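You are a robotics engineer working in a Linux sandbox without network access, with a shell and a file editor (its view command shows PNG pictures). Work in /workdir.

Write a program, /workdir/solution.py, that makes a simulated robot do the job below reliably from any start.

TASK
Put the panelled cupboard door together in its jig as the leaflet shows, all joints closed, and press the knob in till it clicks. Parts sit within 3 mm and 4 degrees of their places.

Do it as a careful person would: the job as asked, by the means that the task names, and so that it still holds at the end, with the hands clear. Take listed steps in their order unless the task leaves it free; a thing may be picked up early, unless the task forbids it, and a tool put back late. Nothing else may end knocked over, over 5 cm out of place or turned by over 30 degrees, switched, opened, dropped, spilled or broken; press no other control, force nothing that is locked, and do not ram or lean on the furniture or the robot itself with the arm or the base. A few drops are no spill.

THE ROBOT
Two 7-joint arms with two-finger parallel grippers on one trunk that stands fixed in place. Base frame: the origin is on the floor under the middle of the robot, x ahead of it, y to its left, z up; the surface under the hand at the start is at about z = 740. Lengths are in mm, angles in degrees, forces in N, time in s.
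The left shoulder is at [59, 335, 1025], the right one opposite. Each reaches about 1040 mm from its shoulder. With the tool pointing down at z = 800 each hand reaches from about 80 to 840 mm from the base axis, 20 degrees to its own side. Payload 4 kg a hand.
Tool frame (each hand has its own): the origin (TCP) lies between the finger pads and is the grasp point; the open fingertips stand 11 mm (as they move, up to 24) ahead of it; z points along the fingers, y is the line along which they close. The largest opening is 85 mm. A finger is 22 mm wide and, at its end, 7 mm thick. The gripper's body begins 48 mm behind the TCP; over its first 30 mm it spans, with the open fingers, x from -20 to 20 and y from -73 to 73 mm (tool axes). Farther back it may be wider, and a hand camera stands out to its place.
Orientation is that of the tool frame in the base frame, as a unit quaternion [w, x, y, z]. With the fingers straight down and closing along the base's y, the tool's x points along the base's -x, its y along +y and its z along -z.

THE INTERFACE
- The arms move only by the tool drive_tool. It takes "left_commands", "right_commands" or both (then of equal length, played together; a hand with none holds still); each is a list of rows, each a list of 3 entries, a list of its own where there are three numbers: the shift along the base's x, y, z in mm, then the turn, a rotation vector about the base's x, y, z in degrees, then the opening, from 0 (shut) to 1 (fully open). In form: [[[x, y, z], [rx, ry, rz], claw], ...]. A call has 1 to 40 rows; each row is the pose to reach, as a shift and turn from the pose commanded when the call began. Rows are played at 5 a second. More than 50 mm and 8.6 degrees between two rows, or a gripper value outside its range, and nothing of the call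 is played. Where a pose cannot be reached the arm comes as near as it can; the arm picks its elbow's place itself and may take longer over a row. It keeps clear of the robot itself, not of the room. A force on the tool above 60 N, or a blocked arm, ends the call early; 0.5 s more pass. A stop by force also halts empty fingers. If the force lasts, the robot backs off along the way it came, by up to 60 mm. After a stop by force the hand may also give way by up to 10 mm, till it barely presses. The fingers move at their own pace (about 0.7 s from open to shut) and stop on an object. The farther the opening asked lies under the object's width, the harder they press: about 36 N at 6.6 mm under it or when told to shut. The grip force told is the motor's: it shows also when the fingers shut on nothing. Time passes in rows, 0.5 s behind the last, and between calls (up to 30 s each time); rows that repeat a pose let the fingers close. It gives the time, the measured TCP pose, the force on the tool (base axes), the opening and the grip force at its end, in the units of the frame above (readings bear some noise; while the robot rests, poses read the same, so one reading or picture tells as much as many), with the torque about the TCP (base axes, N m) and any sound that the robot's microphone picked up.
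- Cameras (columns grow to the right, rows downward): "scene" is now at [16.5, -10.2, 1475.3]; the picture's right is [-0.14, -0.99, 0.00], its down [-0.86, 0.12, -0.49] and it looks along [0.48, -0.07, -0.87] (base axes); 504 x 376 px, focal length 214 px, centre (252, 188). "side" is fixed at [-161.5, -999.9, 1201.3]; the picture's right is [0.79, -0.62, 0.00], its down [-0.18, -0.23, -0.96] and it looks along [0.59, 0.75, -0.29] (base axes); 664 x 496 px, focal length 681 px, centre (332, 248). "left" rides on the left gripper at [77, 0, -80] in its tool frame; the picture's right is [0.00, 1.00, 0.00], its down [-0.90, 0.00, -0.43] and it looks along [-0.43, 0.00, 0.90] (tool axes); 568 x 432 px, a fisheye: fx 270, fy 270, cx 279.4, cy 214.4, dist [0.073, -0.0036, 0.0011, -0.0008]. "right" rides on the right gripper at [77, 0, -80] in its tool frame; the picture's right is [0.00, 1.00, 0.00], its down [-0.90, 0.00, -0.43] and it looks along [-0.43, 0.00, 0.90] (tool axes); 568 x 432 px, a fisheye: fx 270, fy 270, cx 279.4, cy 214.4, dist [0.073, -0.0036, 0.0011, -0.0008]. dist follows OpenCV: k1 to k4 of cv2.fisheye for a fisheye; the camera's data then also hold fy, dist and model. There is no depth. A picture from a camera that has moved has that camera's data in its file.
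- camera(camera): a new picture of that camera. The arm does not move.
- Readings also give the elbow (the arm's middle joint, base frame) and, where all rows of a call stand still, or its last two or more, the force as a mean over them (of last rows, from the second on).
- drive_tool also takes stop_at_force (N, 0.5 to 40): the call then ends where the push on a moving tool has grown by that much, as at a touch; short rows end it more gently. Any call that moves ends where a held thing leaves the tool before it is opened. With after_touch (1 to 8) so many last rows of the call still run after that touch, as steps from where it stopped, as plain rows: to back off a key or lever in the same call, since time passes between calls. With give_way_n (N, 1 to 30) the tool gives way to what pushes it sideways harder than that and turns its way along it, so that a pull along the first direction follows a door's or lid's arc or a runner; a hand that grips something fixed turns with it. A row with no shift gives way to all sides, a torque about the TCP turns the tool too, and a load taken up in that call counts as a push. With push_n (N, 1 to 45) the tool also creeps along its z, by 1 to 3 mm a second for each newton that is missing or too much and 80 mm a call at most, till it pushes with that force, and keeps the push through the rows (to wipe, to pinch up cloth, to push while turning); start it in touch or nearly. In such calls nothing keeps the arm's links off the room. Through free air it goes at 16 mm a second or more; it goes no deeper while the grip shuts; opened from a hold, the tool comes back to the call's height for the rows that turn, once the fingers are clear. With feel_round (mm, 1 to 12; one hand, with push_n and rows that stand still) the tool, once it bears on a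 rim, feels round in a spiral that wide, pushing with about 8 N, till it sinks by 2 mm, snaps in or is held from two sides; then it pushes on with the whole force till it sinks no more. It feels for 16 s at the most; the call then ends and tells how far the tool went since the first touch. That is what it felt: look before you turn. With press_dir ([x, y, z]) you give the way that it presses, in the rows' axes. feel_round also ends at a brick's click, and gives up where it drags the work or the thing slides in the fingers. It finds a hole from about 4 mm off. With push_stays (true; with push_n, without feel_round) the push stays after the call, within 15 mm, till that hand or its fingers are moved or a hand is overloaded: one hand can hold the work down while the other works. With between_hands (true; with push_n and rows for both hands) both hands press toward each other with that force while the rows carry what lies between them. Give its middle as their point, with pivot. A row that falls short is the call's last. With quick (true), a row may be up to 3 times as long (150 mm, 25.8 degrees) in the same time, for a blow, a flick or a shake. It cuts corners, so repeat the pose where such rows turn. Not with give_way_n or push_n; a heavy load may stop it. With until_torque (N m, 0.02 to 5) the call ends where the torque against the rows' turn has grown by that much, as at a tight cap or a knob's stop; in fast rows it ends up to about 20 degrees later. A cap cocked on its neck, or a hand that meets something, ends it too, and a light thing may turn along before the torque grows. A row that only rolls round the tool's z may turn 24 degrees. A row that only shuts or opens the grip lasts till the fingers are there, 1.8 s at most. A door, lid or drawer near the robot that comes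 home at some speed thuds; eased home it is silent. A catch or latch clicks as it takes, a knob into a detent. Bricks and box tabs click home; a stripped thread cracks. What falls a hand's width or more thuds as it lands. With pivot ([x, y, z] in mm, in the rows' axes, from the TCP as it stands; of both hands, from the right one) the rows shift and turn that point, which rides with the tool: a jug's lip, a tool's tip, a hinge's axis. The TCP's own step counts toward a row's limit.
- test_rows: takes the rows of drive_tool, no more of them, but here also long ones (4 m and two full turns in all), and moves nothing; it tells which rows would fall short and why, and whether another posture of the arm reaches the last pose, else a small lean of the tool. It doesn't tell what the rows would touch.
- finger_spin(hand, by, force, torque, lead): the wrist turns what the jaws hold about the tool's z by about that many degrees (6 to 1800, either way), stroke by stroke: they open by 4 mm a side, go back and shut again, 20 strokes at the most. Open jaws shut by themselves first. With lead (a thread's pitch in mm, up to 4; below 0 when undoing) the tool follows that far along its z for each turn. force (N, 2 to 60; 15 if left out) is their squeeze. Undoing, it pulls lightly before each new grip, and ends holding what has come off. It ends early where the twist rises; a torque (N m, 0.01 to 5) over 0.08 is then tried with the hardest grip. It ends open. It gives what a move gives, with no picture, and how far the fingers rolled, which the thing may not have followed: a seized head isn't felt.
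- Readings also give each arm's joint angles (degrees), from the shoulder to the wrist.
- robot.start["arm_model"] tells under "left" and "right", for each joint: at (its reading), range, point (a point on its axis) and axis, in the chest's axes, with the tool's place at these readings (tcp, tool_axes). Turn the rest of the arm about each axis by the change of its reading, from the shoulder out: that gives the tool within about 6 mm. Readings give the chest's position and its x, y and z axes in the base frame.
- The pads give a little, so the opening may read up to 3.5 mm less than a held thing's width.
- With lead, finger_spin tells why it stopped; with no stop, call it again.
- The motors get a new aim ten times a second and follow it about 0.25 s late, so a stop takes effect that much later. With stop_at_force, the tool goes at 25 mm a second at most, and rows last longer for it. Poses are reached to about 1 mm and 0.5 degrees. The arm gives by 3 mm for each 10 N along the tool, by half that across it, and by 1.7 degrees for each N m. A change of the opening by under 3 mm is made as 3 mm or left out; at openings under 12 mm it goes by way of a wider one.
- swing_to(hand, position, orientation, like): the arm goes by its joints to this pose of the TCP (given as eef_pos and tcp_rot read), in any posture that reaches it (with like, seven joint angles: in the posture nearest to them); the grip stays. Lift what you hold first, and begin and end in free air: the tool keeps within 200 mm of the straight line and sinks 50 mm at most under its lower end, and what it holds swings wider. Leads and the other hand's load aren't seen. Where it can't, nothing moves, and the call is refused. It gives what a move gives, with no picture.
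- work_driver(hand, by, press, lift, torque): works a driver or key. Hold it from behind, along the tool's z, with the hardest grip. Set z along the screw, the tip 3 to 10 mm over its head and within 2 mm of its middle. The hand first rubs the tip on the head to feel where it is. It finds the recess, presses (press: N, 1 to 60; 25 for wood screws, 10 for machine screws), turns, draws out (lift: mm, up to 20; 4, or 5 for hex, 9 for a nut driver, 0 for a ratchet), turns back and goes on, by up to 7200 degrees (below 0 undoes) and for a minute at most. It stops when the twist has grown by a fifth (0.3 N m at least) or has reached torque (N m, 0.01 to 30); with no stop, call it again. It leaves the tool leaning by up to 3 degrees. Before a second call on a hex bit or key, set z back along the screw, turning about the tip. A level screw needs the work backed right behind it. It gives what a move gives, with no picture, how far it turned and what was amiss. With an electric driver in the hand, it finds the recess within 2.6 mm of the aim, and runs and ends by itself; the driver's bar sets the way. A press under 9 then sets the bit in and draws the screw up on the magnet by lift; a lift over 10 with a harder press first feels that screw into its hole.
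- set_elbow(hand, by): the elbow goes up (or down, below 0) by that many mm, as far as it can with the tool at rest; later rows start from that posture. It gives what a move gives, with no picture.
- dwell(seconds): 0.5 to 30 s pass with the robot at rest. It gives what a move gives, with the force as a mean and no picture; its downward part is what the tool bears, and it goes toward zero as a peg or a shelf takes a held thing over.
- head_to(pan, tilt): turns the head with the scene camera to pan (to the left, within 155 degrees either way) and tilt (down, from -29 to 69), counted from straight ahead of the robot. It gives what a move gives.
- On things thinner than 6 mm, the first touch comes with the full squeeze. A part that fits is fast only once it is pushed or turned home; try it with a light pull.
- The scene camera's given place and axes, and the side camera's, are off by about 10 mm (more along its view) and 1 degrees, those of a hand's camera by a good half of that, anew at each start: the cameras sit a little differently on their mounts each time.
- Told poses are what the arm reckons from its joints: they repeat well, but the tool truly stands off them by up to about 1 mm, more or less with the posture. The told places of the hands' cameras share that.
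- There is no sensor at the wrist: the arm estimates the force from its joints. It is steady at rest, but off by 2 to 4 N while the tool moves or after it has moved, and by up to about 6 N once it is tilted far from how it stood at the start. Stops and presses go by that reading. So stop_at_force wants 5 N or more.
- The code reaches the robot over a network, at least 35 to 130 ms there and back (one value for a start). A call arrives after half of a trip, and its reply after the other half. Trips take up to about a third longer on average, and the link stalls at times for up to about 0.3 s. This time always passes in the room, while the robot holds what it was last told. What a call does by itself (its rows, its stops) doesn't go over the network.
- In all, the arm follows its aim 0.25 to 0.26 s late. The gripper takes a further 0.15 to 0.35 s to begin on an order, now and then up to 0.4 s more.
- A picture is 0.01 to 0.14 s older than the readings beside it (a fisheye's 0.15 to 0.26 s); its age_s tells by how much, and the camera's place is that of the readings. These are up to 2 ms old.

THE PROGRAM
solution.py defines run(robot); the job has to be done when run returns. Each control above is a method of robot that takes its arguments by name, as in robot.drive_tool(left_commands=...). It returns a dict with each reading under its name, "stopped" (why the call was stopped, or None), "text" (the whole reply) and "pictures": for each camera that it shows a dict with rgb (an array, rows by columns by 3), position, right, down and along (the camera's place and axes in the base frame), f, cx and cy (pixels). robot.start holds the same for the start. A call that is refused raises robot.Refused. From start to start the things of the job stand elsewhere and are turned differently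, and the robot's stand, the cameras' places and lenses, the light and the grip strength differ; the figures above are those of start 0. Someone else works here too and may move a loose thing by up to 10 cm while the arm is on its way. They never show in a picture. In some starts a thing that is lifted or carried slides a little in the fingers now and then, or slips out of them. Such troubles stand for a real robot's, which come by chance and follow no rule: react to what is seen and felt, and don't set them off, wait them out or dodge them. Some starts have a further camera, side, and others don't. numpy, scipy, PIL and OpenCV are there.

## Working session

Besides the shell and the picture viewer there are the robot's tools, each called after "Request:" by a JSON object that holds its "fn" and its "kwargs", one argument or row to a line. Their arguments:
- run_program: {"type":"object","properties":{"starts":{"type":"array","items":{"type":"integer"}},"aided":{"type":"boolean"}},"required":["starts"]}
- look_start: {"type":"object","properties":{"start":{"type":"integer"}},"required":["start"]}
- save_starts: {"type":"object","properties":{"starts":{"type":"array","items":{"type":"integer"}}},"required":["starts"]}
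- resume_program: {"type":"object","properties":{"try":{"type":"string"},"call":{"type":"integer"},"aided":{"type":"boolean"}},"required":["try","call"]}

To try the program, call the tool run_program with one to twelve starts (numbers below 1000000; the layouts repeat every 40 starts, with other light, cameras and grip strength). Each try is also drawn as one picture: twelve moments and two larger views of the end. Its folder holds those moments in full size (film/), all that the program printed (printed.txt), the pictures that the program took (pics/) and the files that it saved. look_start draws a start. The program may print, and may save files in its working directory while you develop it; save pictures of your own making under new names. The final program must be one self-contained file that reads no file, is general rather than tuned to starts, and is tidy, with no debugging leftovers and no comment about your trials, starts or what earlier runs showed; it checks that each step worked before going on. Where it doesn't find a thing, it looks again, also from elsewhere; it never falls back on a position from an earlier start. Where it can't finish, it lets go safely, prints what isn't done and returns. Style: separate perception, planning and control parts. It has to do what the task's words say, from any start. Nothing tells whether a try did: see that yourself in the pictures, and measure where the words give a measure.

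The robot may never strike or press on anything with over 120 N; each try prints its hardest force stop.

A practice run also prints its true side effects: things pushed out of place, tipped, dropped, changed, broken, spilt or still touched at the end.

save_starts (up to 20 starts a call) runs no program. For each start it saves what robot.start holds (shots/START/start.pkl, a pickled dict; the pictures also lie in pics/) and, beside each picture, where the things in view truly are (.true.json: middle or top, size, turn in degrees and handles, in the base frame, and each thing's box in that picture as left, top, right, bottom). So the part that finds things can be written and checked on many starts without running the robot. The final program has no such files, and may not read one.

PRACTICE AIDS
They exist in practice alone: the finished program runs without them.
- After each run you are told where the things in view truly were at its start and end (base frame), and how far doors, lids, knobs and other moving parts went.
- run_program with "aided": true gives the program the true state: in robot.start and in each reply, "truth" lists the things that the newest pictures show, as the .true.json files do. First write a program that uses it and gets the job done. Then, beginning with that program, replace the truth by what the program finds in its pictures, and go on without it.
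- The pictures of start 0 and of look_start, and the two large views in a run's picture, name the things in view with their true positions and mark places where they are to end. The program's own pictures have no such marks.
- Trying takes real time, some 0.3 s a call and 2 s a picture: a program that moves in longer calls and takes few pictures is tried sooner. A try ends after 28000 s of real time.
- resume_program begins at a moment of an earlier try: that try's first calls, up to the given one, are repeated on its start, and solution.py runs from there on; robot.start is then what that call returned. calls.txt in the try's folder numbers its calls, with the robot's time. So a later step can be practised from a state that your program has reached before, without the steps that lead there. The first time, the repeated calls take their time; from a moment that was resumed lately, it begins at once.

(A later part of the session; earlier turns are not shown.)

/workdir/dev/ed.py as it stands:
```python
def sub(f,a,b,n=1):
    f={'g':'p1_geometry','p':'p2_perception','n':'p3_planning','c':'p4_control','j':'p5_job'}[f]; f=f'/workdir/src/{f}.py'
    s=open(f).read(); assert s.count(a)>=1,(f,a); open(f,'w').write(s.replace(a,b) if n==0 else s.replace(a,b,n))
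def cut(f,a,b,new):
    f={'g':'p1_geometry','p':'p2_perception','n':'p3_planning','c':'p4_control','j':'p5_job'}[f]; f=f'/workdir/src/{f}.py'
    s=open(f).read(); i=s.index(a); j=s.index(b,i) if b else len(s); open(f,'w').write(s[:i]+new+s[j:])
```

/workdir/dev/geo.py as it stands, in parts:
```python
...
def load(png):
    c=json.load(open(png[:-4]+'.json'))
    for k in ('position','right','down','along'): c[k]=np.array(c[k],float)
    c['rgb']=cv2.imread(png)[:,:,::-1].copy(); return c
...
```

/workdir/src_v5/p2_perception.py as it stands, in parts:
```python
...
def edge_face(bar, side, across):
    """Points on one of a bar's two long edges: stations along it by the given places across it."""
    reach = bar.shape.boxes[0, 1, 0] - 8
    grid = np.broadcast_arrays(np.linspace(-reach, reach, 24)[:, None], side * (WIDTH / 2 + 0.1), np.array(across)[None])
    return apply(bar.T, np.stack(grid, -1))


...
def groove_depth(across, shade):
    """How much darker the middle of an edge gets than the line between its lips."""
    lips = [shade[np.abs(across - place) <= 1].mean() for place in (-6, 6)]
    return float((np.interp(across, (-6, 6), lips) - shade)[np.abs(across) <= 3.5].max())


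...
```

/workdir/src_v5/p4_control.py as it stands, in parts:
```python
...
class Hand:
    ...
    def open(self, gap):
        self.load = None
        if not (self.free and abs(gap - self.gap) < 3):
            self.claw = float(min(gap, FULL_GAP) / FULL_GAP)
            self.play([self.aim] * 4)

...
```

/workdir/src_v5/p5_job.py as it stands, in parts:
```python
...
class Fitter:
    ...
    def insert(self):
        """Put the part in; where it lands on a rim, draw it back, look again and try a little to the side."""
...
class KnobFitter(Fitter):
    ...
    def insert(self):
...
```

```bash
cd /workdir && sed -n 340,672p src/p5_job.py
```

```text
class Fitter:
    """Puts the part that a hand holds into its slot."""

    NUDGES = ((0, 0), (0, 0), (1, 0), (-1, 0), (0, 1), (0, -1), (0, 0))

    def __init__(self, hand, plan, scene, pilot, scout):
        self.hand, self.helper, self.slot, self.plan = hand, hand.other, plan.slot, plan
        self.scene, self.pilot, self.scout = scene, pilot, scout

    def aim(self, short, nudge=(0, 0)):
        """The tool pose that holds the part so far short of its seat, and a little to one side."""
        goal = seat(self.slot, self.scene.jig, self.scene.door) @ self.plan.symmetry
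        aside = np.insert(np.array(nudge, float), np.abs(self.slot.way).argmax(), 0)
        return self.hand.tool_for(shift(aside - self.slot.way * short) @ goal)

    def short_of_seat(self):
        return (self.aim(0)[:3, 3] - self.hand.T[:3, 3]) @ self.slot.way

    def joint(self):
        """Points about the place where the part enters its joint; of a stile, about the end nearer the other hand."""
        slot = self.slot
        points = apply(shift(-slot.way * slot.travel) @ self.scene.jig.T @ slot.T, SHAPES[slot.kind].skin)
        front = points[points @ slot.way > (points @ slot.way).max() - 1]
        if slot.kind.endswith("stile"):
            front = front[self.helper.side * (front[:, 1] - self.scene.jig.position[1]) > 60] + 14 * Z
        return front[::len(front) // 12 + 1] - 2 * slot.way - 11 * X * (slot.kind != "knob")

    def watch_from(self, azimuth, elevation, away=165, cone=35):
        """A view of the joint by the other hand, which keeps out of this one's way."""
        ahead = [self.hand.gripper(T) for T in (self.aim(0), self.aim(0) @ shift(-Z * RETREAT))]
        return self.pilot.view_of(self.joint(), bearing(azimuth * self.helper.side, elevation), away, [self.helper], cone, ahead)

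    def watch(self):
        return self.watch_from(28, 28, 185) if self.slot.kind.endswith("stile") else self.watch_from(55, 28)

    def bring(self):
        """Hold the part a little before its joint, and see how it lies in the fingers."""
        hand, travel = self.hand, self.slot.travel
        further = [self.aim(travel), self.aim(0)]
        if not self.pilot.reach(hand, within_reach(hand.side, self.aim(travel + 24)), further):
            self.pilot.travel(hand, self.aim(travel + HOVER + 6), further)
        self.scout.measure_load(hand, [hand.look()] + self.watch())

    def line_up(self, roughly=False):
        """Correct the part's place just before its joint by what both cameras show; gives their last views."""
        for _ in range(3):
            self.hand.go(self.aim(self.slot.travel + HOVER))
            views = [self.hand.look(), self.helper.look()]
            self.scout.measure_load(self.hand, views, roughly)
            length, angle = distance(self.hand.T, self.aim(self.slot.travel + HOVER))
            if length < 1.8 and angle < 0.9:
                break
            roughly = False
        return views

    def slide_in(self, nudge):
        """Lower the part by feel; tells whether it has gone home."""
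        self.hand.go(self.aim(self.slot.travel + 3, nudge), within=0.5)
        self.hand.feel(self.aim(-6, nudge), 8)
        if self.short_of_seat() < self.slot.travel - 8:
            self.hand.feel(self.aim(-9, nudge), 18)
        return self.short_of_seat() < 2.0

    def insert(self):
        """Put the part in; where it lands on a rim, draw it back, look again and try a little to the side."""
        for number, nudge in enumerate(self.NUDGES):
            self.line_up(roughly=number > 0)
            if self.slide_in(nudge):
                return
            self.hand.go_by(self.slot.way * (self.short_of_seat() - self.slot.travel - HOVER))
        raise Trouble(f"the {self.slot.name} does not go in")

    def fit_part(self):
        """Bring the part, put it in and let go."""
        self.bring()
        self.insert()
        self.hand.let_go()


class KnobFitter(Fitter):
    """Puts the knob's pin into its hole and presses it home, while the other hand holds the stile against it."""

    NUDGES = [(0, 0)] + [1.4 * turn(Z, angle)[:2, 0] for angle in (0, 180, 60, 240, 120, 300)]
    SPAN = THICKNESS + 16

    def watch(self):
        return self.watch_from(75, 12)

    def brace(self):
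        """Take hold of the top stile beside the hole; gives the helper's pose there."""
        helper, stile = self.helper, self.scene.door["top stile"]
        ways = braces(stile, helper.side, self.aim(-2), Boxes(self.scene.obstacles(stile)))
        for _ in range(3):
            _, tool = self.pilot.approach(ways, self.SPAN, lambda T: T @ shift(-Z * RETREAT))
            if helper.ease_to(tool) and helper.shut(THICKNESS):
                return tool
            self.unbrace(tool)
            ways = [way for way in ways if distance(way[2], tool)[0] > 25]
        raise Trouble("the top stile cannot be held")

    def unbrace(self, tool):
        self.helper.open(self.SPAN)
        self.helper.go(tool @ shift(-Z * RETREAT))

    def probe(self, nudge):
        """Push the pin on lightly, step by step; tells whether it has found the hole, and else draws it back."""
        hand, helper, way, travel = self.hand, self.helper, self.slot.way, self.slot.travel
        hand.go(self.aim(travel + 3, nudge), within=0.3)
        self.pilot.rig.rest()
        stand, force = helper.T, helper.force
        for depth in np.arange(2.0, 16, 2.0):
            stopped = hand.play([self.aim(travel - depth, nudge)] * 3)
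            if self.short_of_seat() + step_between(stand, helper.T)[0] @ way < travel - 6:
                return True
            if stopped or (helper.force - force) @ way > 6.5:
                break
        hand.go(self.aim(travel + 3, nudge))
        return False

    def insert(self):
        for number in range(3):
            if number:
                self.bring()
            views = self.line_up()
            self.scout.measure_load(self.hand, views + self.watch_from(60, 68, 150, 25), roughly=False)
            tool = self.brace()
            found = any(self.probe(nudge) for nudge in self.NUDGES)
            if found:
                self.hand.press_till_click(self.slot.way, self.short_of_seat() + 6)
            self.unbrace(tool)
            if found:
                return
        raise Trouble("the knob does not go in")


class Closer:
    """Closes the joints: sees that a part is home in its slot, and presses it there where it is not."""

    def __init__(self, rig, scene, pilot, scout):
        self.rig, self.scene, self.pilot, self.scout = rig, scene, pilot, scout

    def close(self, part, slot, views):
        """Count the part to the door once it is home."""
        if slot.kind == "knob":
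            part.T = seat(slot, self.scene.jig, self.scene.door)
            if not self.rig.clicks or not (views and self.scout.looks_home(views, part, slot)):
                self.clamp()
        elif not (views and self.scout.looks_home(views, part, slot)):
            self.push(part, slot)
        self.scene.loose.remove(part)
        self.scene.door[slot.name] = part

    def inspect(self):
        """Look the finished door over from both sides; a top stile that has risen is pressed down again."""
        corners = [(apply(self.scene.jig.T, (-10, 110 * side, 160)), bearing(30 * side, 25)) for side in (LEFT, RIGHT)]
        views = [view for point, toward in corners for view in self.pilot.view_of(point, toward, 200)]
        stile = self.scene.door.pop("top stile")
        self.scene.loose.append(stile)
        self.close(stile, SLOTS["top stile"], views)

    def push(self, part, slot):
        """Press on the part with the fingertips, which also feel how high it stands."""
        scene, rise = self.scene, (slot.travel + 12) * Z
        part.T = scene.jig.T @ slot.T
        fixed, heights = Boxes(scene.obstacles(part)), []
        for point in press_points(slot, scene.jig):
            hand, tool = self.pilot.approach(pokes(point, scene.jig, rise[2], fixed), 1.0, lambda T: shift(rise) @ T)
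            for force in (10, 20):
                hand.feel(shift(-9 * Z) @ tool, force)
            heights.append(hand.T[2, 3] - tool[2, 3])
            hand.go(shift(rise) @ tool)
        if not -4 < min(heights[-2:]) <= max(heights[-2:]) < 2.5:
            raise Trouble(f"the {slot.name} does not sit in its place")

    def clamp(self):
        """Squeeze the knob home against the back of its stile, so that the door bears no load."""
        ways, gap = clamps(self.scene.door["top stile"], Boxes(self.scene.obstacles())), CLAMP_WIDTH + 18
        hand, tool = self.pilot.approach(ways, gap, lambda T: T @ shift(-Z * RETREAT))
        home = False
        if hand.ease_to(tool):
            for _ in range(3):
                clicks = self.rig.clicks
                spanned = hand.shut(CLAMP_WIDTH)
                home = spanned and (self.rig.clicks > clicks or hand.gap < CLAMP_WIDTH + 0.7)
                hand.open(gap)
                if home or not spanned:
                    break
        hand.go(tool @ shift(-Z * RETREAT))
        if not home:
            raise Trouble("the knob has not clicked home")


class Joiner:
    """Puts the door together, stage by stage."""

    ATTEMPTS = 7
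    EASY, HARD = 5.0, 12.0

    def __init__(self, robot):
        self.rig, self.scene = Rig(robot), Scene()
        self.pilot = Pilot(self.rig, self.scene)
        self.scout = Scout(self.rig, self.scene, self.pilot)
        self.porter = Porter(self.rig, self.scene, self.pilot, self.scout)
        self.closer = Closer(self.rig, self.scene, self.pilot, self.scout)
        self.shifted, self.shoved = [], []

    def work(self):
        self.scout.get_bearings()
        for stage in STAGES:
            failures = 0
            while self.open_slots(stage):
                try:
                    if not self.scout.up_to_date:
                        self.porter.free_hands()
                        self.scout.take_stock()
                    self.advance(stage)
                except Trouble as trouble:
                    failures += 0.5 if isinstance(trouble, Astray) else 1
                    if failures >= self.ATTEMPTS:
                        raise
                    print(f"Looking again, since {trouble}.")
                    self.scout.up_to_date = False
                    if isinstance(trouble, Astray):
                        self.scout.lose(trouble.part)
        self.closer.inspect()

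    def open_slots(self, names=tuple(SLOTS)):
        return [SLOTS[name] for name in names if name not in self.scene.door]

    def built_before(self, slot):
        """The parts, not yet there, that will stand in the jig when this slot's turn comes."""
        earlier = itertools.takewhile(lambda stage: slot.name not in stage, STAGES)
        return [Body(s.kind, self.scene.jig.T @ s.T) for stage in earlier for s in self.open_slots(stage)]

    def plans(self, part, slot, T=None, passing=False):
        """Plans for a part and a slot; with T, as they would be if the part lay there."""
        fixed = Boxes(self.scene.obstacles(part) + self.built_before(slot))
        return plans_for(part if T is None else part.at(T), slot, self.scene.jig.T @ slot.T, fixed, passing)

    def advance(self, stage):
        """Do the next thing that this stage needs: seat a part, or first lay one somewhere handier."""
        scene, slots = self.scene, self.open_slots(stage)
        pairs = [(part, slot) for slot in slots for part in scene.loose if part.kind == slot.kind]
        for part, slot in pairs:
            if engaged(part, slot, scene.jig):
                return self.closer.close(part, slot, [])
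        if stage is STAGES[1] and self.fetch_from_behind():
            return
        plans = {pair: self.plans(*pair) for pair in pairs}
        costs = {pair: min([plan.cost for plan in plans[pair]] + [self.HARD]) for pair in pairs}
        chosen = best_pairs(costs)
        for part, slot in chosen:
            if costs[part, slot] < self.EASY + 2 * self.shifted.count(part):
                return self.install(plans[part, slot])
            if part.kind != "panel" and self.lay_elsewhere(part, [slot], costs[part, slot] - 1.5):
                return
        for part, slot in chosen:
            options = self.plans(part, slot, passing=True)
            if options:
                return self.install(options)
        needed = [part for part in scene.loose if slots[0].kind.endswith(part.family)]
        neighbours = [other for other in scene.loose for part in needed
                      if other not in needed and clearance(part.T, part_boxes(part), Boxes([other]))[0] < 22]
        if not (any(self.lay_elsewhere(part, []) for part in needed + neighbours) or any(map(self.shove, needed))):
            raise Trouble(f"no {slots[0].kind} can be {'taken' if needed else 'found'}")

    def fetch_from_behind(self):
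        """Move a part that the growing door would shut in; tells whether one was moved."""
        for part in self.scene.loose:
            slots = [slot for slot in self.open_slots() if slot.kind.endswith(part.kind)]
            if part.kind != "panel" and part not in self.shifted and slots:
                door = self.built_before(SLOTS["right panel"] if part.kind.endswith("rail") else slots[0])
                options = picks(part, Boxes(self.scene.obstacles(part) + door))
                behind = part.kind == "knob" and part.position[0] > self.scene.jig.position[0] - 90
                if (behind or not options or options[0].cost > 3) and self.lay_elsewhere(part, slots):
                    return True
                if (behind or not options) and self.shove(part):
                    return True
        return False

    def shove(self, part):
        """Push a part aside, unless that has been tried often enough; tells whether it was pushed."""
        if self.shoved.count(part.family) >= 5:
            return False
        self.shoved.append(part.family)
        return self.porter.shove(part)

    def lay_elsewhere(self, part, slots, bound=np.inf):
        """Lay a part where one of the slots costs less than the bound; tells whether a way was found."""
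        def onward(T):
            fitting = [slot for slot in slots if slot.kind == part.kind]
            return min([plan.cost for slot in fitting for plan in self.plans(part, slot, T)[:1]] + [self.HARD])

        options = picks(part, Boxes(self.scene.obstacles(part))) if self.shifted.count(part) < 3 else []
        ways = shifts_for(part, options, self.scene, onward, bound) if options else []
        if not ways:
            return False
        self.shifted.append(part)
        pick = self.porter.take(part, [(pick, goal @ pick.grip.T) for _, pick, goal in ways])
        self.porter.lay_down(self.rig.hands[pick.side], next(goal for _, p, goal in ways if p is pick))
        self.scout.identify([])
        return True

    def install(self, plans):
        pick = self.porter.take(plans[0].part, [(plan.pick, plan.delivery(self.scene.jig)) for plan in plans])
        plan = next(plan for plan in plans if plan.pick is pick)
        hand = self.rig.hands[pick.side]
        if plan.meeting is not None:
            hand = self.porter.hand_over(hand, plan)
        fitter = KnobFitter if plan.slot.kind == "knob" else Fitter
        fitter(hand, plan, self.scene, self.pilot, self.scout).fit_part()
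        self.closer.close(plan.part, plan.slot, [hand.look(), hand.other.look()])

    def leave(self):
        try:
            self.porter.free_hands()
        finally:
            for hand in self.rig.hands.values():
                self.pilot.park(hand)


def run(robot):
    joiner = Joiner(robot)
    try:
        joiner.work()
    except Trouble as trouble:
        print(f"Giving up, since {trouble}.")
    try:
        joiner.leave()
    except Trouble as trouble:
        print(f"The hands could not be cleared, since {trouble}.")
    undone = [slot.name for slot in joiner.open_slots()]
    print("Not done: " + ", ".join(undone) + "." if undone else "The door is together and its knob is in.")
```

```bash
cd /workdir && sed -n 654,698p src/p2_perception.py; cat /tmp/g2.py; ls -la /tmp/gr_*.pkl | head -30; cat /tmp/k2.py
```

```text
# ---- Telling the parts apart -------------------------------------------------

def edge_face(bar, side, across):
    """Points on one of a bar's two long edges: stations along it by the given places across it."""
    reach = bar.shape.boxes[0, 1, 0] - 8
    grid = np.broadcast_arrays(np.linspace(-reach, reach, 24)[:, None], side * (WIDTH / 2 + 0.1), np.array(across)[None])
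    return apply(bar.T, np.stack(grid, -1))


def groove_sign(views, bar, side, things):
    """Whether an edge is grooved (1) or plain (-1); 0 where no view shows it well enough."""
    across = np.arange(-8, 8.1, 0.5)
    points, votes = edge_face(bar, side, across), []
    for view in views:
        pixels = view.project(points)
        along, over = unit(np.gradient(pixels[:, 16], axis=0)), pixels[:, -1] - pixels[:, 0]
        tall = np.abs(over[:, 0] * along[:, 1] - over[:, 1] * along[:, 0])
        good = (tall > 12) & view.sees(points[:, ::8].reshape(-1, 3), things, bar).reshape(len(points), -1).all(1)
        if good.sum() >= 6:
            shade = np.log(lookup(view.colours(0.4), pixels[good]).mean((0, 2)) + 6)
            votes.append((tall[good].mean(), groove_depth(across, shade)))
    if not votes:
        return 0
    depth = max(votes)[1]
    return 1 if depth > 0.3 else -1 if depth < 0.12 else 0


def groove_depth(across, shade):
    """How much darker the middle of an edge gets than the line between its lips."""
    lips = [shade[np.abs(across - place) <= 1].mean() for place in (-6, 6)]
    return float((np.interp(across, (-6, 6), lips) - shade)[np.abs(across) <= 3.5].max())


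def hole_sign(views, stile, things):
    """Whether the stile, if it lies so, shows its hole (1), plainly does not (-1), or that is unseen (0)."""
    angles = np.radians(np.arange(0, 360, 45))
    circle = np.column_stack([np.cos(angles), np.sin(angles), 0 * angles])
    points = apply(stile.T, HOLE_PLACE + 0.2 * Z + np.concatenate([1.2 * circle, 7.5 * circle]))
    shades = []
    for view in views:
        sight = view.T[:3, 3] - points.mean(0)
        if unit(sight) @ stile.T[:3, 2] > 0.5 and np.linalg.norm(sight) < 400 and view.sees(points, things, stile).all():
            grey = lookup(view.colours(0.4), view.project(points)).mean(1)
            shades.append(grey[:8].mean() / np.median(grey[8:]))
    return 0 if not shades else 1 if np.median(shades) < 0.75 else -1
import pickle,glob,numpy as np
D=[x for f in sorted(glob.glob('/tmp/gr_*.pkl')) for x in pickle.load(open(f,'rb')) if x[4] is not None]
ac=np.arange(-8,8.1,0.5)
def d0(sh):
    lips=[sh[np.abs(ac-p)<=1].mean() for p in(-6,6)]
    return (np.interp(ac,(-6,6),lips)-sh)[np.abs(ac)<=3.5].max()
print(len(D))
for lo,hi in((8,12),(12,15),(15,19),(19,24),(24,99)):
    for e0,e1 in((0,40),(40,52),(52,62),(62,90)):
        S=[x for x in D if lo<x[5]<=hi and e0<x[7]<=e1]
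        g=np.array([d0(x[8]) for x in S if x[4]]); p=np.array([d0(x[8]) for x in S if not x[4]])
        if len(g) and len(p): print((lo,hi),(e0,e1),'G',len(g),np.percentile(g,[0,5,20,50]).round(2),'P',len(p),np.percentile(p,[50,80,95,100]).round(2))
for x in D:
    if x[5]>12 and x[4] and d0(x[8])<0.2: print(x[:4],np.round(x[5:8]),round(d0(x[8]),2),((x[8]-x[8].mean())[::2]*100).round().astype(int))
-rw-r--r-- 1 agent agent  8693 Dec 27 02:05 /tmp/gr_020_start42.pkl
-rw-r--r-- 1 agent agent  7694 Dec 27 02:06 /tmp/gr_020_start43.pkl
-rw-r--r-- 1 agent agent  7538 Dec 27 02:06 /tmp/gr_020_start44.pkl
-rw-r--r-- 1 agent agent  8189 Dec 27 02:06 /tmp/gr_020_start46.pkl
-rw-r--r-- 1 agent agent  7700 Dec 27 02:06 /tmp/gr_020_start47.pkl
-rw-r--r-- 1 agent agent  7499 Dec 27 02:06 /tmp/gr_020_start49.pkl
-rw-r--r-- 1 agent agent  9185 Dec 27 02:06 /tmp/gr_021_start48.pkl
-rw-r--r-- 1 agent agent  7502 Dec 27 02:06 /tmp/gr_021_start50.pkl
-rw-r--r-- 1 agent agent  8678 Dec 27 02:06 /tmp/gr_021_start51.pkl
-rw-r--r-- 1 agent agent 12920 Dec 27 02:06 /tmp/gr_021_start54.pkl
-rw-r--r-- 1 agent agent  6359 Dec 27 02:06 /tmp/gr_021_start55.pkl
-rw-r--r-- 1 agent agent  8423 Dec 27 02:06 /tmp/gr_021_start56.pkl
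-rw-r--r-- 1 agent agent  8198 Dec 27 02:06 /tmp/gr_021_start58.pkl
-rw-r--r-- 1 agent agent  7991 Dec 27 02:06 /tmp/gr_021_start59.pkl
-rw-r--r-- 1 agent agent  8003 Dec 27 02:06 /tmp/gr_021_start60.pkl
-rw-r--r-- 1 agent agent  7274 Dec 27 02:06 /tmp/gr_021_start61.pkl
-rw-r--r-- 1 agent agent  5624 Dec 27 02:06 /tmp/gr_022_start62.pkl
-rw-r--r-- 1 agent agent 10343 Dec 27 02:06 /tmp/gr_022_start63.pkl
-rw-r--r-- 1 agent agent  8228 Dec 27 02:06 /tmp/gr_022_start64.pkl
-rw-r--r-- 1 agent agent  9176 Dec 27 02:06 /tmp/gr_022_start65.pkl
-rw-r--r-- 1 agent agent  7511 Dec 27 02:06 /tmp/gr_022_start66.pkl
-rw-r--r-- 1 agent agent  6070 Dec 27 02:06 /tmp/gr_022_start67.pkl
-rw-r--r-- 1 agent agent  8432 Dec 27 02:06 /tmp/gr_022_start68.pkl
-rw-r--r-- 1 agent agent  9371 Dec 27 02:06 /tmp/gr_022_start69.pkl
-rw-r--r-- 1 agent agent  7277 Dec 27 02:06 /tmp/gr_022_start70.pkl
-rw-r--r-- 1 agent agent  7280 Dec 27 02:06 /tmp/gr_022_start71.pkl
-rw-r--r-- 1 agent agent  6104 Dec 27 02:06 /tmp/gr_022_start72.pkl
-rw-r--r-- 1 agent agent  4916 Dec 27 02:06 /tmp/gr_022_start73.pkl
import sys; sys.path.insert(0,'/workdir/dev')
from replay import *
G=at_snap(sys.argv[1],int(sys.argv[2])); globals().update(G)
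sc=J.scene
for p in sc.loose:
    if p.kind.endswith(sys.argv[3]):
        o=picks(p,Boxes(sc.obstacles(p))); print(p.kind,p.position,p.T[:3,0],p.T[:3,2],len(o),[(round(x.cost,1),x.grip.width,x.side,x.tool(p)[:3,2].round(2)) for x in o[:3]])
        for s in J.open_slots():
            if s.kind==p.kind: print(s.name,[round(x.cost,1) for x in J.plans(p,s)[:2]],[round(x.cost,1) for x in J.plans(p,s,passing=True)[:2]])
        print('shifts',[(round(c,1),g[:3,3]) for c,_,g in shifts_for(p,o,sc,lambda T:0)[:2]] if o else None)
        print('ways',[(round(c,1),w) for c,w in shoving_ways(p,sc)[:4]]); print('shoves',len(shoves(p,sc)))
print([(b.kind,b.position.round(),b.shape.boxes[0,1].round()) for b in sc.clutter+sc.unseen])
```

```bash
cd /workdir && ls /tmp/*.py; grep -l "gr_" /tmp/*.py; cat $(grep -l "gr_" /tmp/*.py | grep -v g2.py | head -1); python /tmp/g2.py | cut -c1-200 | head -50
```

```text
/tmp/a.py
/tmp/b.py
/tmp/c.py
/tmp/c2.py
/tmp/cs.py
/tmp/d.py
/tmp/e.py
/tmp/g.py
/tmp/g2.py
/tmp/grab.py
/tmp/k.py
/tmp/k2.py
/tmp/m.py
/tmp/mk.py
/tmp/pp.py
/tmp/prep.py
/tmp/r.py
/tmp/s.py
/tmp/sw.py
/tmp/sw2.py
/tmp/sw3.py
/tmp/sw4.py
/tmp/sw5.py
/tmp/sw6.py
/tmp/t.py
/tmp/t2.py
/tmp/tr.py
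/tmp/v.py
/tmp/z.py
/tmp/g.py
/tmp/g2.py
import sys,re,pickle; sys.path.insert(0,'/workdir/dev')
from replay import *
R=sys.argv[1]
L=open(f'/workdir/runs/{R}/log.txt').read().split('\n')
e=[int(l[1:l.index(']')]) for l in L if '  clutter' in l][0]
k=[int(l.split()[-1]) for l in L if re.match(r'\[ *\d+\]   snap',l) and int(l[1:l.index(']')])>=e][0]
G=at_snap(R,k); globals().update(G); sc=J.scene; V=views_between(G,0,e); out=[]
tr={tuple(x['centre']):x['name'] for n in range(e) if isinstance(TAPE[n][2],dict) for x in TAPE[n][2].get('truth',[]) if 'rail' in x['name']}
across=np.arange(-8,8.1,0.5)
for bar in sc.loose:
    if bar.family not in('rail','stile'): continue
    locate(V,bar,sc.things(),looseness(bar),reach=0)
    name=[n for c,n in tr.items() if np.linalg.norm(bar.position-c)<10]
    ok=not name or ('double' in name[0])==(bar.kind=='middle rail')
    for side in (1,-1):
        pts=edge_face(bar,side,across)
        for i,v in enumerate(V):
            px=v.project(pts); al,ov=unit(np.gradient(px[:,16],axis=0)),px[:,-1]-px[:,0]
            tall=np.abs(ov[:,0]*al[:,1]-ov[:,1]*al[:,0])
            good=(tall>8)&v.sees(pts[:,::8].reshape(-1,3),sc.things(),bar).reshape(len(pts),-1).all(1)
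            if good.sum()>=6:
                sh=np.log(lookup(v.colours(0.4),px[good]).mean((0,2))+6); s=unit(v.T[:3,3]-pts[good].mean((0,1)))
                truth=('double' in name[0]) if not ok and 'double' in name[0] else None if not ok else (side>0 or bar.kind=='middle rail')
                out.append((R,bar.kind,side,i,truth,tall[good].mean(),good.sum(),np.degrees(np.arctan2(s[2],s@(side*bar.T[:3,1]))),sh))
pickle.dump(out,open(f'/tmp/gr_{R}.pkl','wb'))
917
(8, 12) (0, 40) G 106 [0.39 0.55 0.66 0.88] P 133 [0.01 0.05 0.11 0.27]
(8, 12) (40, 52) G 122 [-0.    0.27  0.4   0.53] P 142 [0.   0.04 0.14 0.29]
(8, 12) (52, 62) G 42 [0.15 0.15 0.21 0.33] P 37 [0.02 0.06 0.3  0.46]
(8, 12) (62, 90) G 6 [0.16 0.2  0.33 0.5 ] P 8 [0.09 0.51 0.71 0.79]
(12, 15) (0, 40) G 48 [0.62 0.78 0.93 1.18] P 43 [0.01 0.05 0.07 0.12]
(12, 15) (40, 52) G 11 [-0.01  0.13  0.28  0.45] P 12 [0.01 0.04 0.09 0.13]
(12, 15) (52, 62) G 9 [0.13 0.19 0.3  0.52] P 3 [0.06 0.12 0.15 0.15]
(12, 15) (62, 90) G 5 [0.23 0.23 0.25 0.3 ] P 3 [-0.02  0.01  0.02  0.03]
(15, 19) (0, 40) G 47 [0.1  0.78 0.88 1.26] P 51 [-0.01  0.02  0.05  0.06]
(15, 19) (40, 52) G 22 [0.23 0.48 0.69 0.83] P 16 [-0.    0.03  0.11  0.17]
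(15, 19) (52, 62) G 8 [0.38 0.39 0.43 0.48] P 4 [-0.02 -0.01 -0.01 -0.  ]
(15, 19) (62, 90) G 1 [0.42 0.42 0.42 0.42] P 2 [0.   0.01 0.02 0.02]
(19, 24) (0, 40) G 12 [1.19 1.22 1.27 1.34] P 17 [-0.    0.02  0.04  0.04]
(19, 24) (40, 52) G 1 [1.32 1.32 1.32 1.32] P 2 [0.02 0.05 0.07 0.07]
(19, 24) (52, 62) G 2 [0.46 0.47 0.52 0.63] P 2 [0.02 0.03 0.04 0.04]
('021_start51', 'middle rail', 1, 22) [13. 24. 52.] 0.13 [-4 -5 -3  1  6  3  0 -2 -4 -5 -6 -8 -2  6  9  7  7]
('022_start63', 'end rail', 1, 16) [15. 10. 48.] -0.01 [-9 -7 -6 -4 -2 -2  0  0  1  2  2  3  3  4  4  5  4]
('022_start63', 'end rail', 1, 18) [16. 24. 34.] 0.1 [-10 -12 -14 -15 -16 -15 -14 -11  -4   6  12  14  15  15  16  17  17]
```

```bash
cd /workdir && cat > /tmp/g3.py <<'E'
import pickle,glob,numpy as np,sys
ac=np.arange(-8,8.1,0.5)
def d0(sh):
    lips=[sh[np.abs(ac-p)<=1].mean() for p in(-6,6)]
    return (np.interp(ac,(-6,6),lips)-sh)[np.abs(ac)<=3.5].max()
for x in pickle.load(open('/tmp/gr_%s.pkl'%sys.argv[1],'rb')):
    if 'rail' in x[1]: print(x[1:5],np.round(x[5:8]),round(d0(x[8]),2),((x[8]-x[8].mean())[::2]*100).round().astype(int))
E
python /tmp/g3.py 022_start63 | cut -c1-160; grep -n "clutter\|end rail\|middle rail" runs/022_start63/log.txt | head -12 | cut -c1-220; cat runs/022_start63/printed.txt | tail -20 | cut -c1-200
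```

```text
('middle rail', 1, 8, True) [10. 22. 60.] 0.37 [  2   3   2  -4 -12 -17 -21 -25 -26 -20  -6   6  10  12  17  36  62]
('middle rail', 1, 9, True) [ 9. 14. 61.] 0.59 [ 15  13  11   6  -5 -18 -30 -37 -39 -33 -20   0  18  27  30  33  45]
('middle rail', 1, 10, True) [ 8.  7. 56.] 0.22 [ -1  -3  -1  -1  -3  -8 -13 -15 -15 -12  -7   0   7  12  15  20  35]
('middle rail', 1, 12, True) [11. 24. 38.] 1.02 [ 10  11  15  18  13   2  -5 -10 -25 -59 -74 -37  10  32  36  35  43]
('middle rail', 1, 13, True) [ 9. 24. 60.] 0.42 [ 12   7   7   8   6   0  -8 -15 -21 -25 -26 -18  -2  15  23  23  25]
('middle rail', 1, 16, True) [ 9. 16. 63.] 0.51 [  4   5   5   4  -1  -8 -16 -23 -27 -30 -25 -12   5  22  33  36  39]
('middle rail', 1, 17, True) [20. 24. 35.] 1.32 [ 13  17  17  24  31  12   0   0 -13 -63 -99 -80  -2  39  42  39  35]
('middle rail', 1, 18, True) [13. 24. 29.] 1.12 [  9  12  17  19  13   5  -7 -36 -70 -83 -55  -3  30  38  36  37  57]
('middle rail', 1, 31, True) [14. 24. 40.] 0.94 [ 16  15  18  20  14  -3 -16 -19 -21 -33 -58 -55  -6  29  38  37  36]
('middle rail', 1, 32, True) [20. 24. 35.] 1.34 [  12   16   18   25   31   13    0    2  -10  -60 -100  -83   -6   38
   42   39   34]
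('middle rail', 1, 33, True) [16.  8. 51.] 0.23 [ -2  -6   0   7   7   0  -6  -5  -4  -7 -13 -13   6  13  10   7   7]
('end rail', -1, 10, False) [ 9.  9. 39.] -0.04 [-30 -29 -26 -21 -15  -9  -4   0   4   6   9  11  14  15  16  22  41]
('end rail', -1, 14, False) [ 9. 24. 41.] 0.02 [-11 -14 -14 -12 -11  -8  -7  -4  -2   0   3   6   9  12  13  17  27]
('end rail', -1, 17, False) [13. 23. 18.] 0.06 [-10 -12 -11 -10 -11 -11  -9  -6  -3   0   4   7  11  13  14  15  26]
('end rail', -1, 18, False) [ 9. 24. 15.] 0.05 [-10 -14 -14 -13 -12 -11  -9  -6  -3   0   3   7   9  11  13  20  36]
('end rail', -1, 20, False) [20. 24. 35.] 0.04 [-13 -12 -10  -9  -7  -5  -3  -3  -2  -1   2   5   8  11  13  14  13]
('end rail', -1, 31, False) [11. 24. 18.] 0.07 [  5 -11 -14 -13 -12 -12 -10  -7  -4   0   3   7  10  13  16  18  20]
('end rail', -1, 32, False) [13. 23. 18.] 0.04 [-11 -12 -12 -11 -11  -9  -8  -6  -3   1   4   7  10  12  13  14  26]
('end rail', 1, 16, True) [15. 10. 48.] -0.01 [-9 -7 -6 -4 -2 -2  0  0  1  2  2  3  3  4  4  5  4]
('end rail', 1, 18, True) [16. 24. 34.] 0.1 [-10 -12 -14 -15 -16 -15 -14 -11  -4   6  12  14  15  15  16  17  17]
('end rail', 1, 31, True) [18. 24. 42.] 1.18 [ 12  13  13  18  23   1 -19 -20 -16 -25 -66 -76  -6  39  45  41  36]
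('end rail', -1, 22, False) [20. 24. 47.] -0.02 [-18 -20 -17 -12  -8  -4   0   4   4   6   6   7   7   8  10  12  14]
('end rail', -1, 33, False) [19. 24. 36.] -0.01 [-20 -20 -16 -13  -8  -5  -1   2   5   6   7   7   7   9  11  14  15]
57:[138]   stock middle rail [ 395.95 -190.89  750.  ] [ 0.89 -0.45 -0.  ] [ 0.45  0.89 -0.  ]
58:[138]   stock end rail [ 428.71 -370.68  750.  ] [-1.    0.05 -0.  ] [-0.05 -1.    0.  ]
60:[138]   stock end rail [446.62 -60.8  750.  ] [0.7  0.72 0.  ] [-0.72  0.7  -0.  ]
61:[138]   clutter [([524.0, -496.0], [179.0, 85.0, 24.0]), ([398.0, 80.0], [21.0, 21.0, 24.0]), ([254.0, 337.0], [25.0, 6.0, 24.0])]
84:[193] INSTALL middle rail 0.0
85:[193] TAKE middle rail [ 395.95 -190.89  750.  ] -1 cost 0.0 toolz [-0.63  0.32 -0.71] w 36 open 52 
90:[209] DROP middle rail [ 382.47 -142.27  833.1 ] [-12.71  48.36  49.33]
91:[211] TROUBLE the middle rail slipped out of the right hand (last fit 0.98 132)
98:[242]   stock end rail [ 428.71 -370.68  750.  ] [-1.    0.05 -0.  ] [-0.05 -1.    0.  ]
100:[242]   stock end rail [446.62 -60.8  750.  ] [0.7  0.72 0.  ] [-0.72  0.7  -0.  ]
101:[242]   stock middle rail [ 383.11 -147.03  750.  ] [0.98 0.21 0.  ] [-0.21  0.98 -0.  ]
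102:[242]   clutter [([524.0, -496.0], [85.0, 179.0, 24.0]), ([398.0, 80.0], [21.0, 21.0, 24.0]), ([254.0, 336.0], [25.0, 7.0, 24.0])]
Looking again, since the rail is not where it should be.
Looking again, since the middle rail slipped out of the right hand.
Looking again, since the panel slipped out of the right hand.
Looking again, since the fingers did not shut on the panel.
Looking again, since the panel is not where it should be.
Looking again, since the panel is not where it should be.
Looking again, since the panel is not where it should be.
Looking again, since the panel is not where it should be.
Looking again, since the panel is not where it should be.
Looking again, since the panel is not where it should be.
Looking again, since the panel is not where it should be.
Looking again, since the panel is not where it should be.
Looking again, since the panel is not where it should be.
Looking again, since the panel is not where it should be.
Giving up, since the panel is not where it should be.
Not done: left panel, top stile, knob.
```

```bash
cd /workdir && grep -n "snap\|Looking\|Giving\|cannot" runs/022_start68/log.txt | cut -c1-140 | head -60; cat runs/022_start68/printed.txt | tail -20 | cut -c1-200
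```

```text
5:[ 51]   snap 51
53:[ 99]   snap 99
74:[148]   snap 148
85:[174]   snap 174
103:[214]   snap 214
121:[254]   snap 254
133:[285]   snap 285
143:[310]   snap 310
153:[335]   snap 335
163:[360]   snap 360
173:[385]   snap 385
183:[410]   snap 410
Looking again, since no middle rail can be taken.
Looking again, since no middle rail can be taken.
Looking again, since no middle rail can be taken.
Looking again, since no middle rail can be taken.
Looking again, since no middle rail can be taken.
Looking again, since no middle rail can be taken.
Giving up, since no middle rail can be taken.
Not done: middle rail, right panel, left panel, top stile, knob.
```

```bash
cd /workdir && python - <<'E'
import sys; sys.path.insert(0,'dev')
from ed import *
sub('p',"    points, votes = edge_face(bar, side, across), []\n","    points, depth, in_full_view = edge_face(bar, side, across), 0.0, False\n")
sub('p',"""            votes.append((tall[good].mean(), groove_depth(across, shade)))
    if not votes:
        return 0
    depth = max(votes)[1]
    return 1 if depth > 0.3 else -1 if depth < 0.12 else 0
""","""            depth = max(depth, groove_depth(across, shade))
            in_full_view |= bool(good.sum() >= 12 and tall[good].mean() > 15)
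    return 1 if depth > 0.3 else -1 if in_full_view and depth < 0.18 else 0
""")
E
sed -n 55,135p runs/022_start68/log.txt | cut -c1-200; python /tmp/k2.py 022_start68 254 "middle rail"
```

```text
[ 99] TAKE plain stile [496.88 347.79 750.  ] 1 cost 0.5 toolz [-0.34 -0.04 -0.94] w 36 open 52 
[105]   place [-1.05  0.81  0.  ] [-0.   -0.   -0.03] match 1.00 121
[107]   feel left (10.0,) False went [ -0.2   0.2 -33.7] left [-0.2   0.1  -0.41] F [0.8 1.7 0. ]
[108]   shut left 36.0 36.0 [-1.7  3.1 -0.1]
[109]   taken option 0 gap 36.0 [-7. 52. -6. 76.  4. 72. -7.]
[109] HANDOVER [418.42   0.   910.  ] [-0.87 -0.5   0.  ] [-36.55   0.    17.99] [ 4.59 12.62  0.  ]
[112]   load 1 moved(tool) [ 0.92 -0.24 -0.63] [-0.04 -0.09 -0.16] match 1.00 1.00 103 err [2.41 0.4  1.07] cam [0.3] rest [0.88]
[119]   load 2 moved(tool) [-0.37  0.08  1.23] [ 0.07  0.05 -0.08] match 0.98 0.95 196 err [1.34 0.31 0.56] cam [0.8, 0.6] rest [0.78]
[121]   feel right (10.0,) False went [ -2.   29.7 -25.3] left [ 0.47  0.26 -0.58] F [ 0.3 -1.5  1.2]
[122]   shut right 20.0 20.2 [-0.1 -0.6  0. ]
[135]   post [-0.74  0.39  0.55] [-0.78  0.41  0.47]
[135]   load 2 moved(tool) [-2.26  0.32  0.37] [-0.22  0.06 -0.05] match 0.95 0.96 254 err [0.17 0.17 0.14] cam [0.5, 0.5] rest [0.87]
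[139]   load 2 moved(tool) [-0.05 -0.33  0.18] [-0.22  0.09 -0.09] match 0.97 0.95 255 err [0.18 0.15 0.12] cam [0.7, 0.8] rest [0.93]
[142]   feel right (8,) True went [  0.4  -0.4 -29.3] left [ 0.02  0.18 -5.92] F [-0.2  1.7  0.9]
[142]   short -0.08
[143]   feel right (18,) False went [ 0.3  0.  -0.3] left [-0.28  0.18 -8.62] F [-4.1 -2.9 14.5]
[143]   short -0.38
[148]   looks_home True [ 0.52 -0.05 -0.25  0.09  0.46  0.09] 0.90 346
[148] CLOSED bottom stile
[148]   snap 148
[148] SHOVE middle rail [ 753.07 -108.54  750.  ]
[148] TAKE knob [636.9   41.53 752.1 ] 1 cost 4.1 toolz [-0.03 -0.05 -1.  ] w 42 open 58 rough
[149]   no way left [516. 118. 880.] [642.  52. 832.] [-0.03 -0.05 -1.  ]
[159]   place [-0.66  1.05 -0.03] [ 1.06 -0.16  0.39] match 1.00 71
[161]   feel left (10.0,) False went [ -0.3  -0.3 -34.7] left [0.34 0.12 0.51] F [ 0.8  3.5 -0.9]
[162]   shut left 42.0 42.8 [ 0.8  3.5 -1. ]
[163]   taken option 0 gap 42.8 [   6.   69.  -54.   54. -132.  -76.  -32.]
[163] LAY knob [ 428.42 -119.4   754.  ] [ 0.84 -0.49 -0.24]
[170]   feel left (6,) False went [ -0.2   0.2 -31.8] left [0.34 0.43 0.44] F [0.8 1.7 1.3]
[174]   place [ 1.41 -0.24 -0.11] [0.16 0.28 2.49] match 0.95 69
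[174]   snap 174
[174] SHOVE middle rail [ 753.07 -108.54  750.  ]
[174] INSTALL right rail 0.6
[174] TAKE end rail [ 395.34 -236.13  750.  ] -1 cost 0.5 toolz [-0.71 -0.05 -0.71] w 36 open 52 
[180]   place [-0.09 -0.68 -0.  ] [ 0.   -0.   -0.05] match 1.00 121
[182]   feel right (10.0,) False went [  0.2  -0.1 -33.6] left [-0.08 -0.3   0.23] F [2.5 0.5 0.8]
[183]   shut right 36.0 36.0 [3.  0.1 1. ]
[184]   taken option 0 gap 36.0 [-11.  64. -42.  84.  21.  88. 148.]
[184]   no way right [ 380. -238.  801.] [ 552. -121.  869.] [ 0.71  0.   -0.71]
[202]   post [-0.51  0.71  0.48] [-0.51  0.72  0.47]
[202]   load 2 moved(tool) [0.01 0.57 1.49] [-0.31 -0.04  0.12] match 0.96 0.96 114 err [0.18 0.18 0.24] cam [1.0, 0.8] rest [0.96, 0.95]
[206]   load 2 moved(tool) [ 0.16  0.4  -0.05] [-0.02  0.02 -0.01] match 0.96 0.97 136 err [0.16 0.15 0.21] cam [0.8, 0.8] rest [0.93, 0.97]
[208]   feel right (8,) True went [ -0.5   0.  -22.5] left [ 0.75 -0.12 -4.84] F [0.6 1.2 1.7]
[208]   short -1.16
[209]   feel right (18,) False went [1.  0.2 0.2] left [-0.25 -0.32 -8.04] F [-2.2 -0.2 14. ]
[209]   short -0.96
[214]   looks_home True [ 0.48 -0.43 -0.69  0.    0.06  0.04] 0.93 302
[214] CLOSED right rail
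[214]   snap 214
[214] SHOVE middle rail [ 753.07 -108.54  750.  ]
[214] INSTALL left rail 1.6
[214] TAKE end rail [379.73 -16.76 750.  ] -1 cost 0.5 toolz [ 0.36  0.35 -0.87] w 36 open 52 
[215]   no way right [ 512. -123.  858.] [381. -16. 832.] [ 0.36  0.35 -0.87]
[225]   place [ 0.48 -0.59 -0.  ] [ 0.   -0.   -0.05] match 0.98 132
[227]   feel right (10.0,) False went [ -0.3   0.4 -34.4] left [-0.05 -0.63  0.42] F [-1.5  1.   1.1]
[228]   shut right 36.0 36.0 [-0.3  1.1 -1.3]
[229]   taken option 0 gap 36.0 [   5.   49.  -57.  134.  119.   42. -109.]
[242]   post [-0.51  0.71  0.48] [-0.51  0.72  0.47]
[242]   load 2 moved(tool) [0.7  0.99 0.72] [-0.23 -0.13 -0.13] match 0.98 0.97 181 err [0.14 0.16 0.2 ] cam [1.0, 0.5] rest [0.92, 0.95, 0.93]
[246]   load 2 moved(tool) [ 0.03  0.03 -0.2 ] [-0.06  0.07 -0.12] match 0.96 0.96 189 err [0.14 0.14 0.18] cam [1.3, 0.5] rest [0.91, 0.92, 0.9]
[248]   feel right (8,) True went [  0.    0.  -21.2] left [-0.2   0.12 -5.66] F [0.3 1.1 1.4]
[248]   short -0.34
[249]   feel right (18,) False went [ 0.   0.3 -0.3] left [-0.2  -0.18 -8.36] F [-3.  -0.9 11.3]
[249]   short -0.64
[254]   looks_home True [ 0.29  0.03 -0.77 -0.08  0.2   0.29] 0.84 242
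[254] CLOSED left rail
[254]   snap 254
[254] SHOVE middle rail [ 753.07 -108.54  750.  ]
[254] SHOVE middle rail [ 753.07 -108.54  750.  ]
[254] TROUBLE no middle rail can be taken (last fit 0.84 242)
[285]     presence panel [ 633. -265.  808.] 0.68
[285]     presence panel [ 562. -290.  809.] 0.47
[285]   stock panel [ 633.6  -264.91  808.48] [ 0. -1.  0.] [-0.  0.  1.]
[285]   stock panel [ 561.65 -290.11  808.5 ] [-0.01 -1.    0.  ] [0. 0. 1.]
[285]   stock drilled stile [594.5  240.65 750.  ] [0.99 0.15 0.  ] [-0.15  0.99  0.  ]
[285]   stock middle rail [ 753.07 -108.54  750.  ] [0.34 0.94 0.  ] [-0.94  0.34 -0.  ]
[285]   stock knob [ 429.83 -119.64  753.89] [ 0.86 -0.45 -0.25] [ 0.21  0.75 -0.62]
[285]   clutter [([524.0, -446.0], [85.0, 179.0, 24.0]), ([398.0, 130.0], [21.0, 21.0, 24.0]), ([245.0, 382.0], [7.0, 16.0, 24.0])]
[285]   snap 285
[285] TROUBLE no middle rail can be taken (last fit 0.95 240)
[310]     presence panel [ 633. -265.  808.] 0.69
middle rail [ 753.07 -108.54  750.  ] [0.34 0.94 0.  ] [-0. -0.  1.] 0 []
middle rail [] []
shifts None
ways [(np.float64(0.1), array([-1.,  0.,  0.])), (np.float64(0.3), array([-0.94,  0.34,  0.  ])), (np.float64(0.5), array([-0.77,  0.64,  0.  ])), (np.float64(1.0), array([-0.94, -0.34,  0.  ]))]
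shoves 0
[('clutter', array([ 524., -447.,  740.]), array([ 84., 179.,  24.])), ('clutter', array([398., 130., 740.]), array([19., 21., 24.])), ('clutter', array([245., 383., 740.]), array([16.,  8., 24.]))]
```

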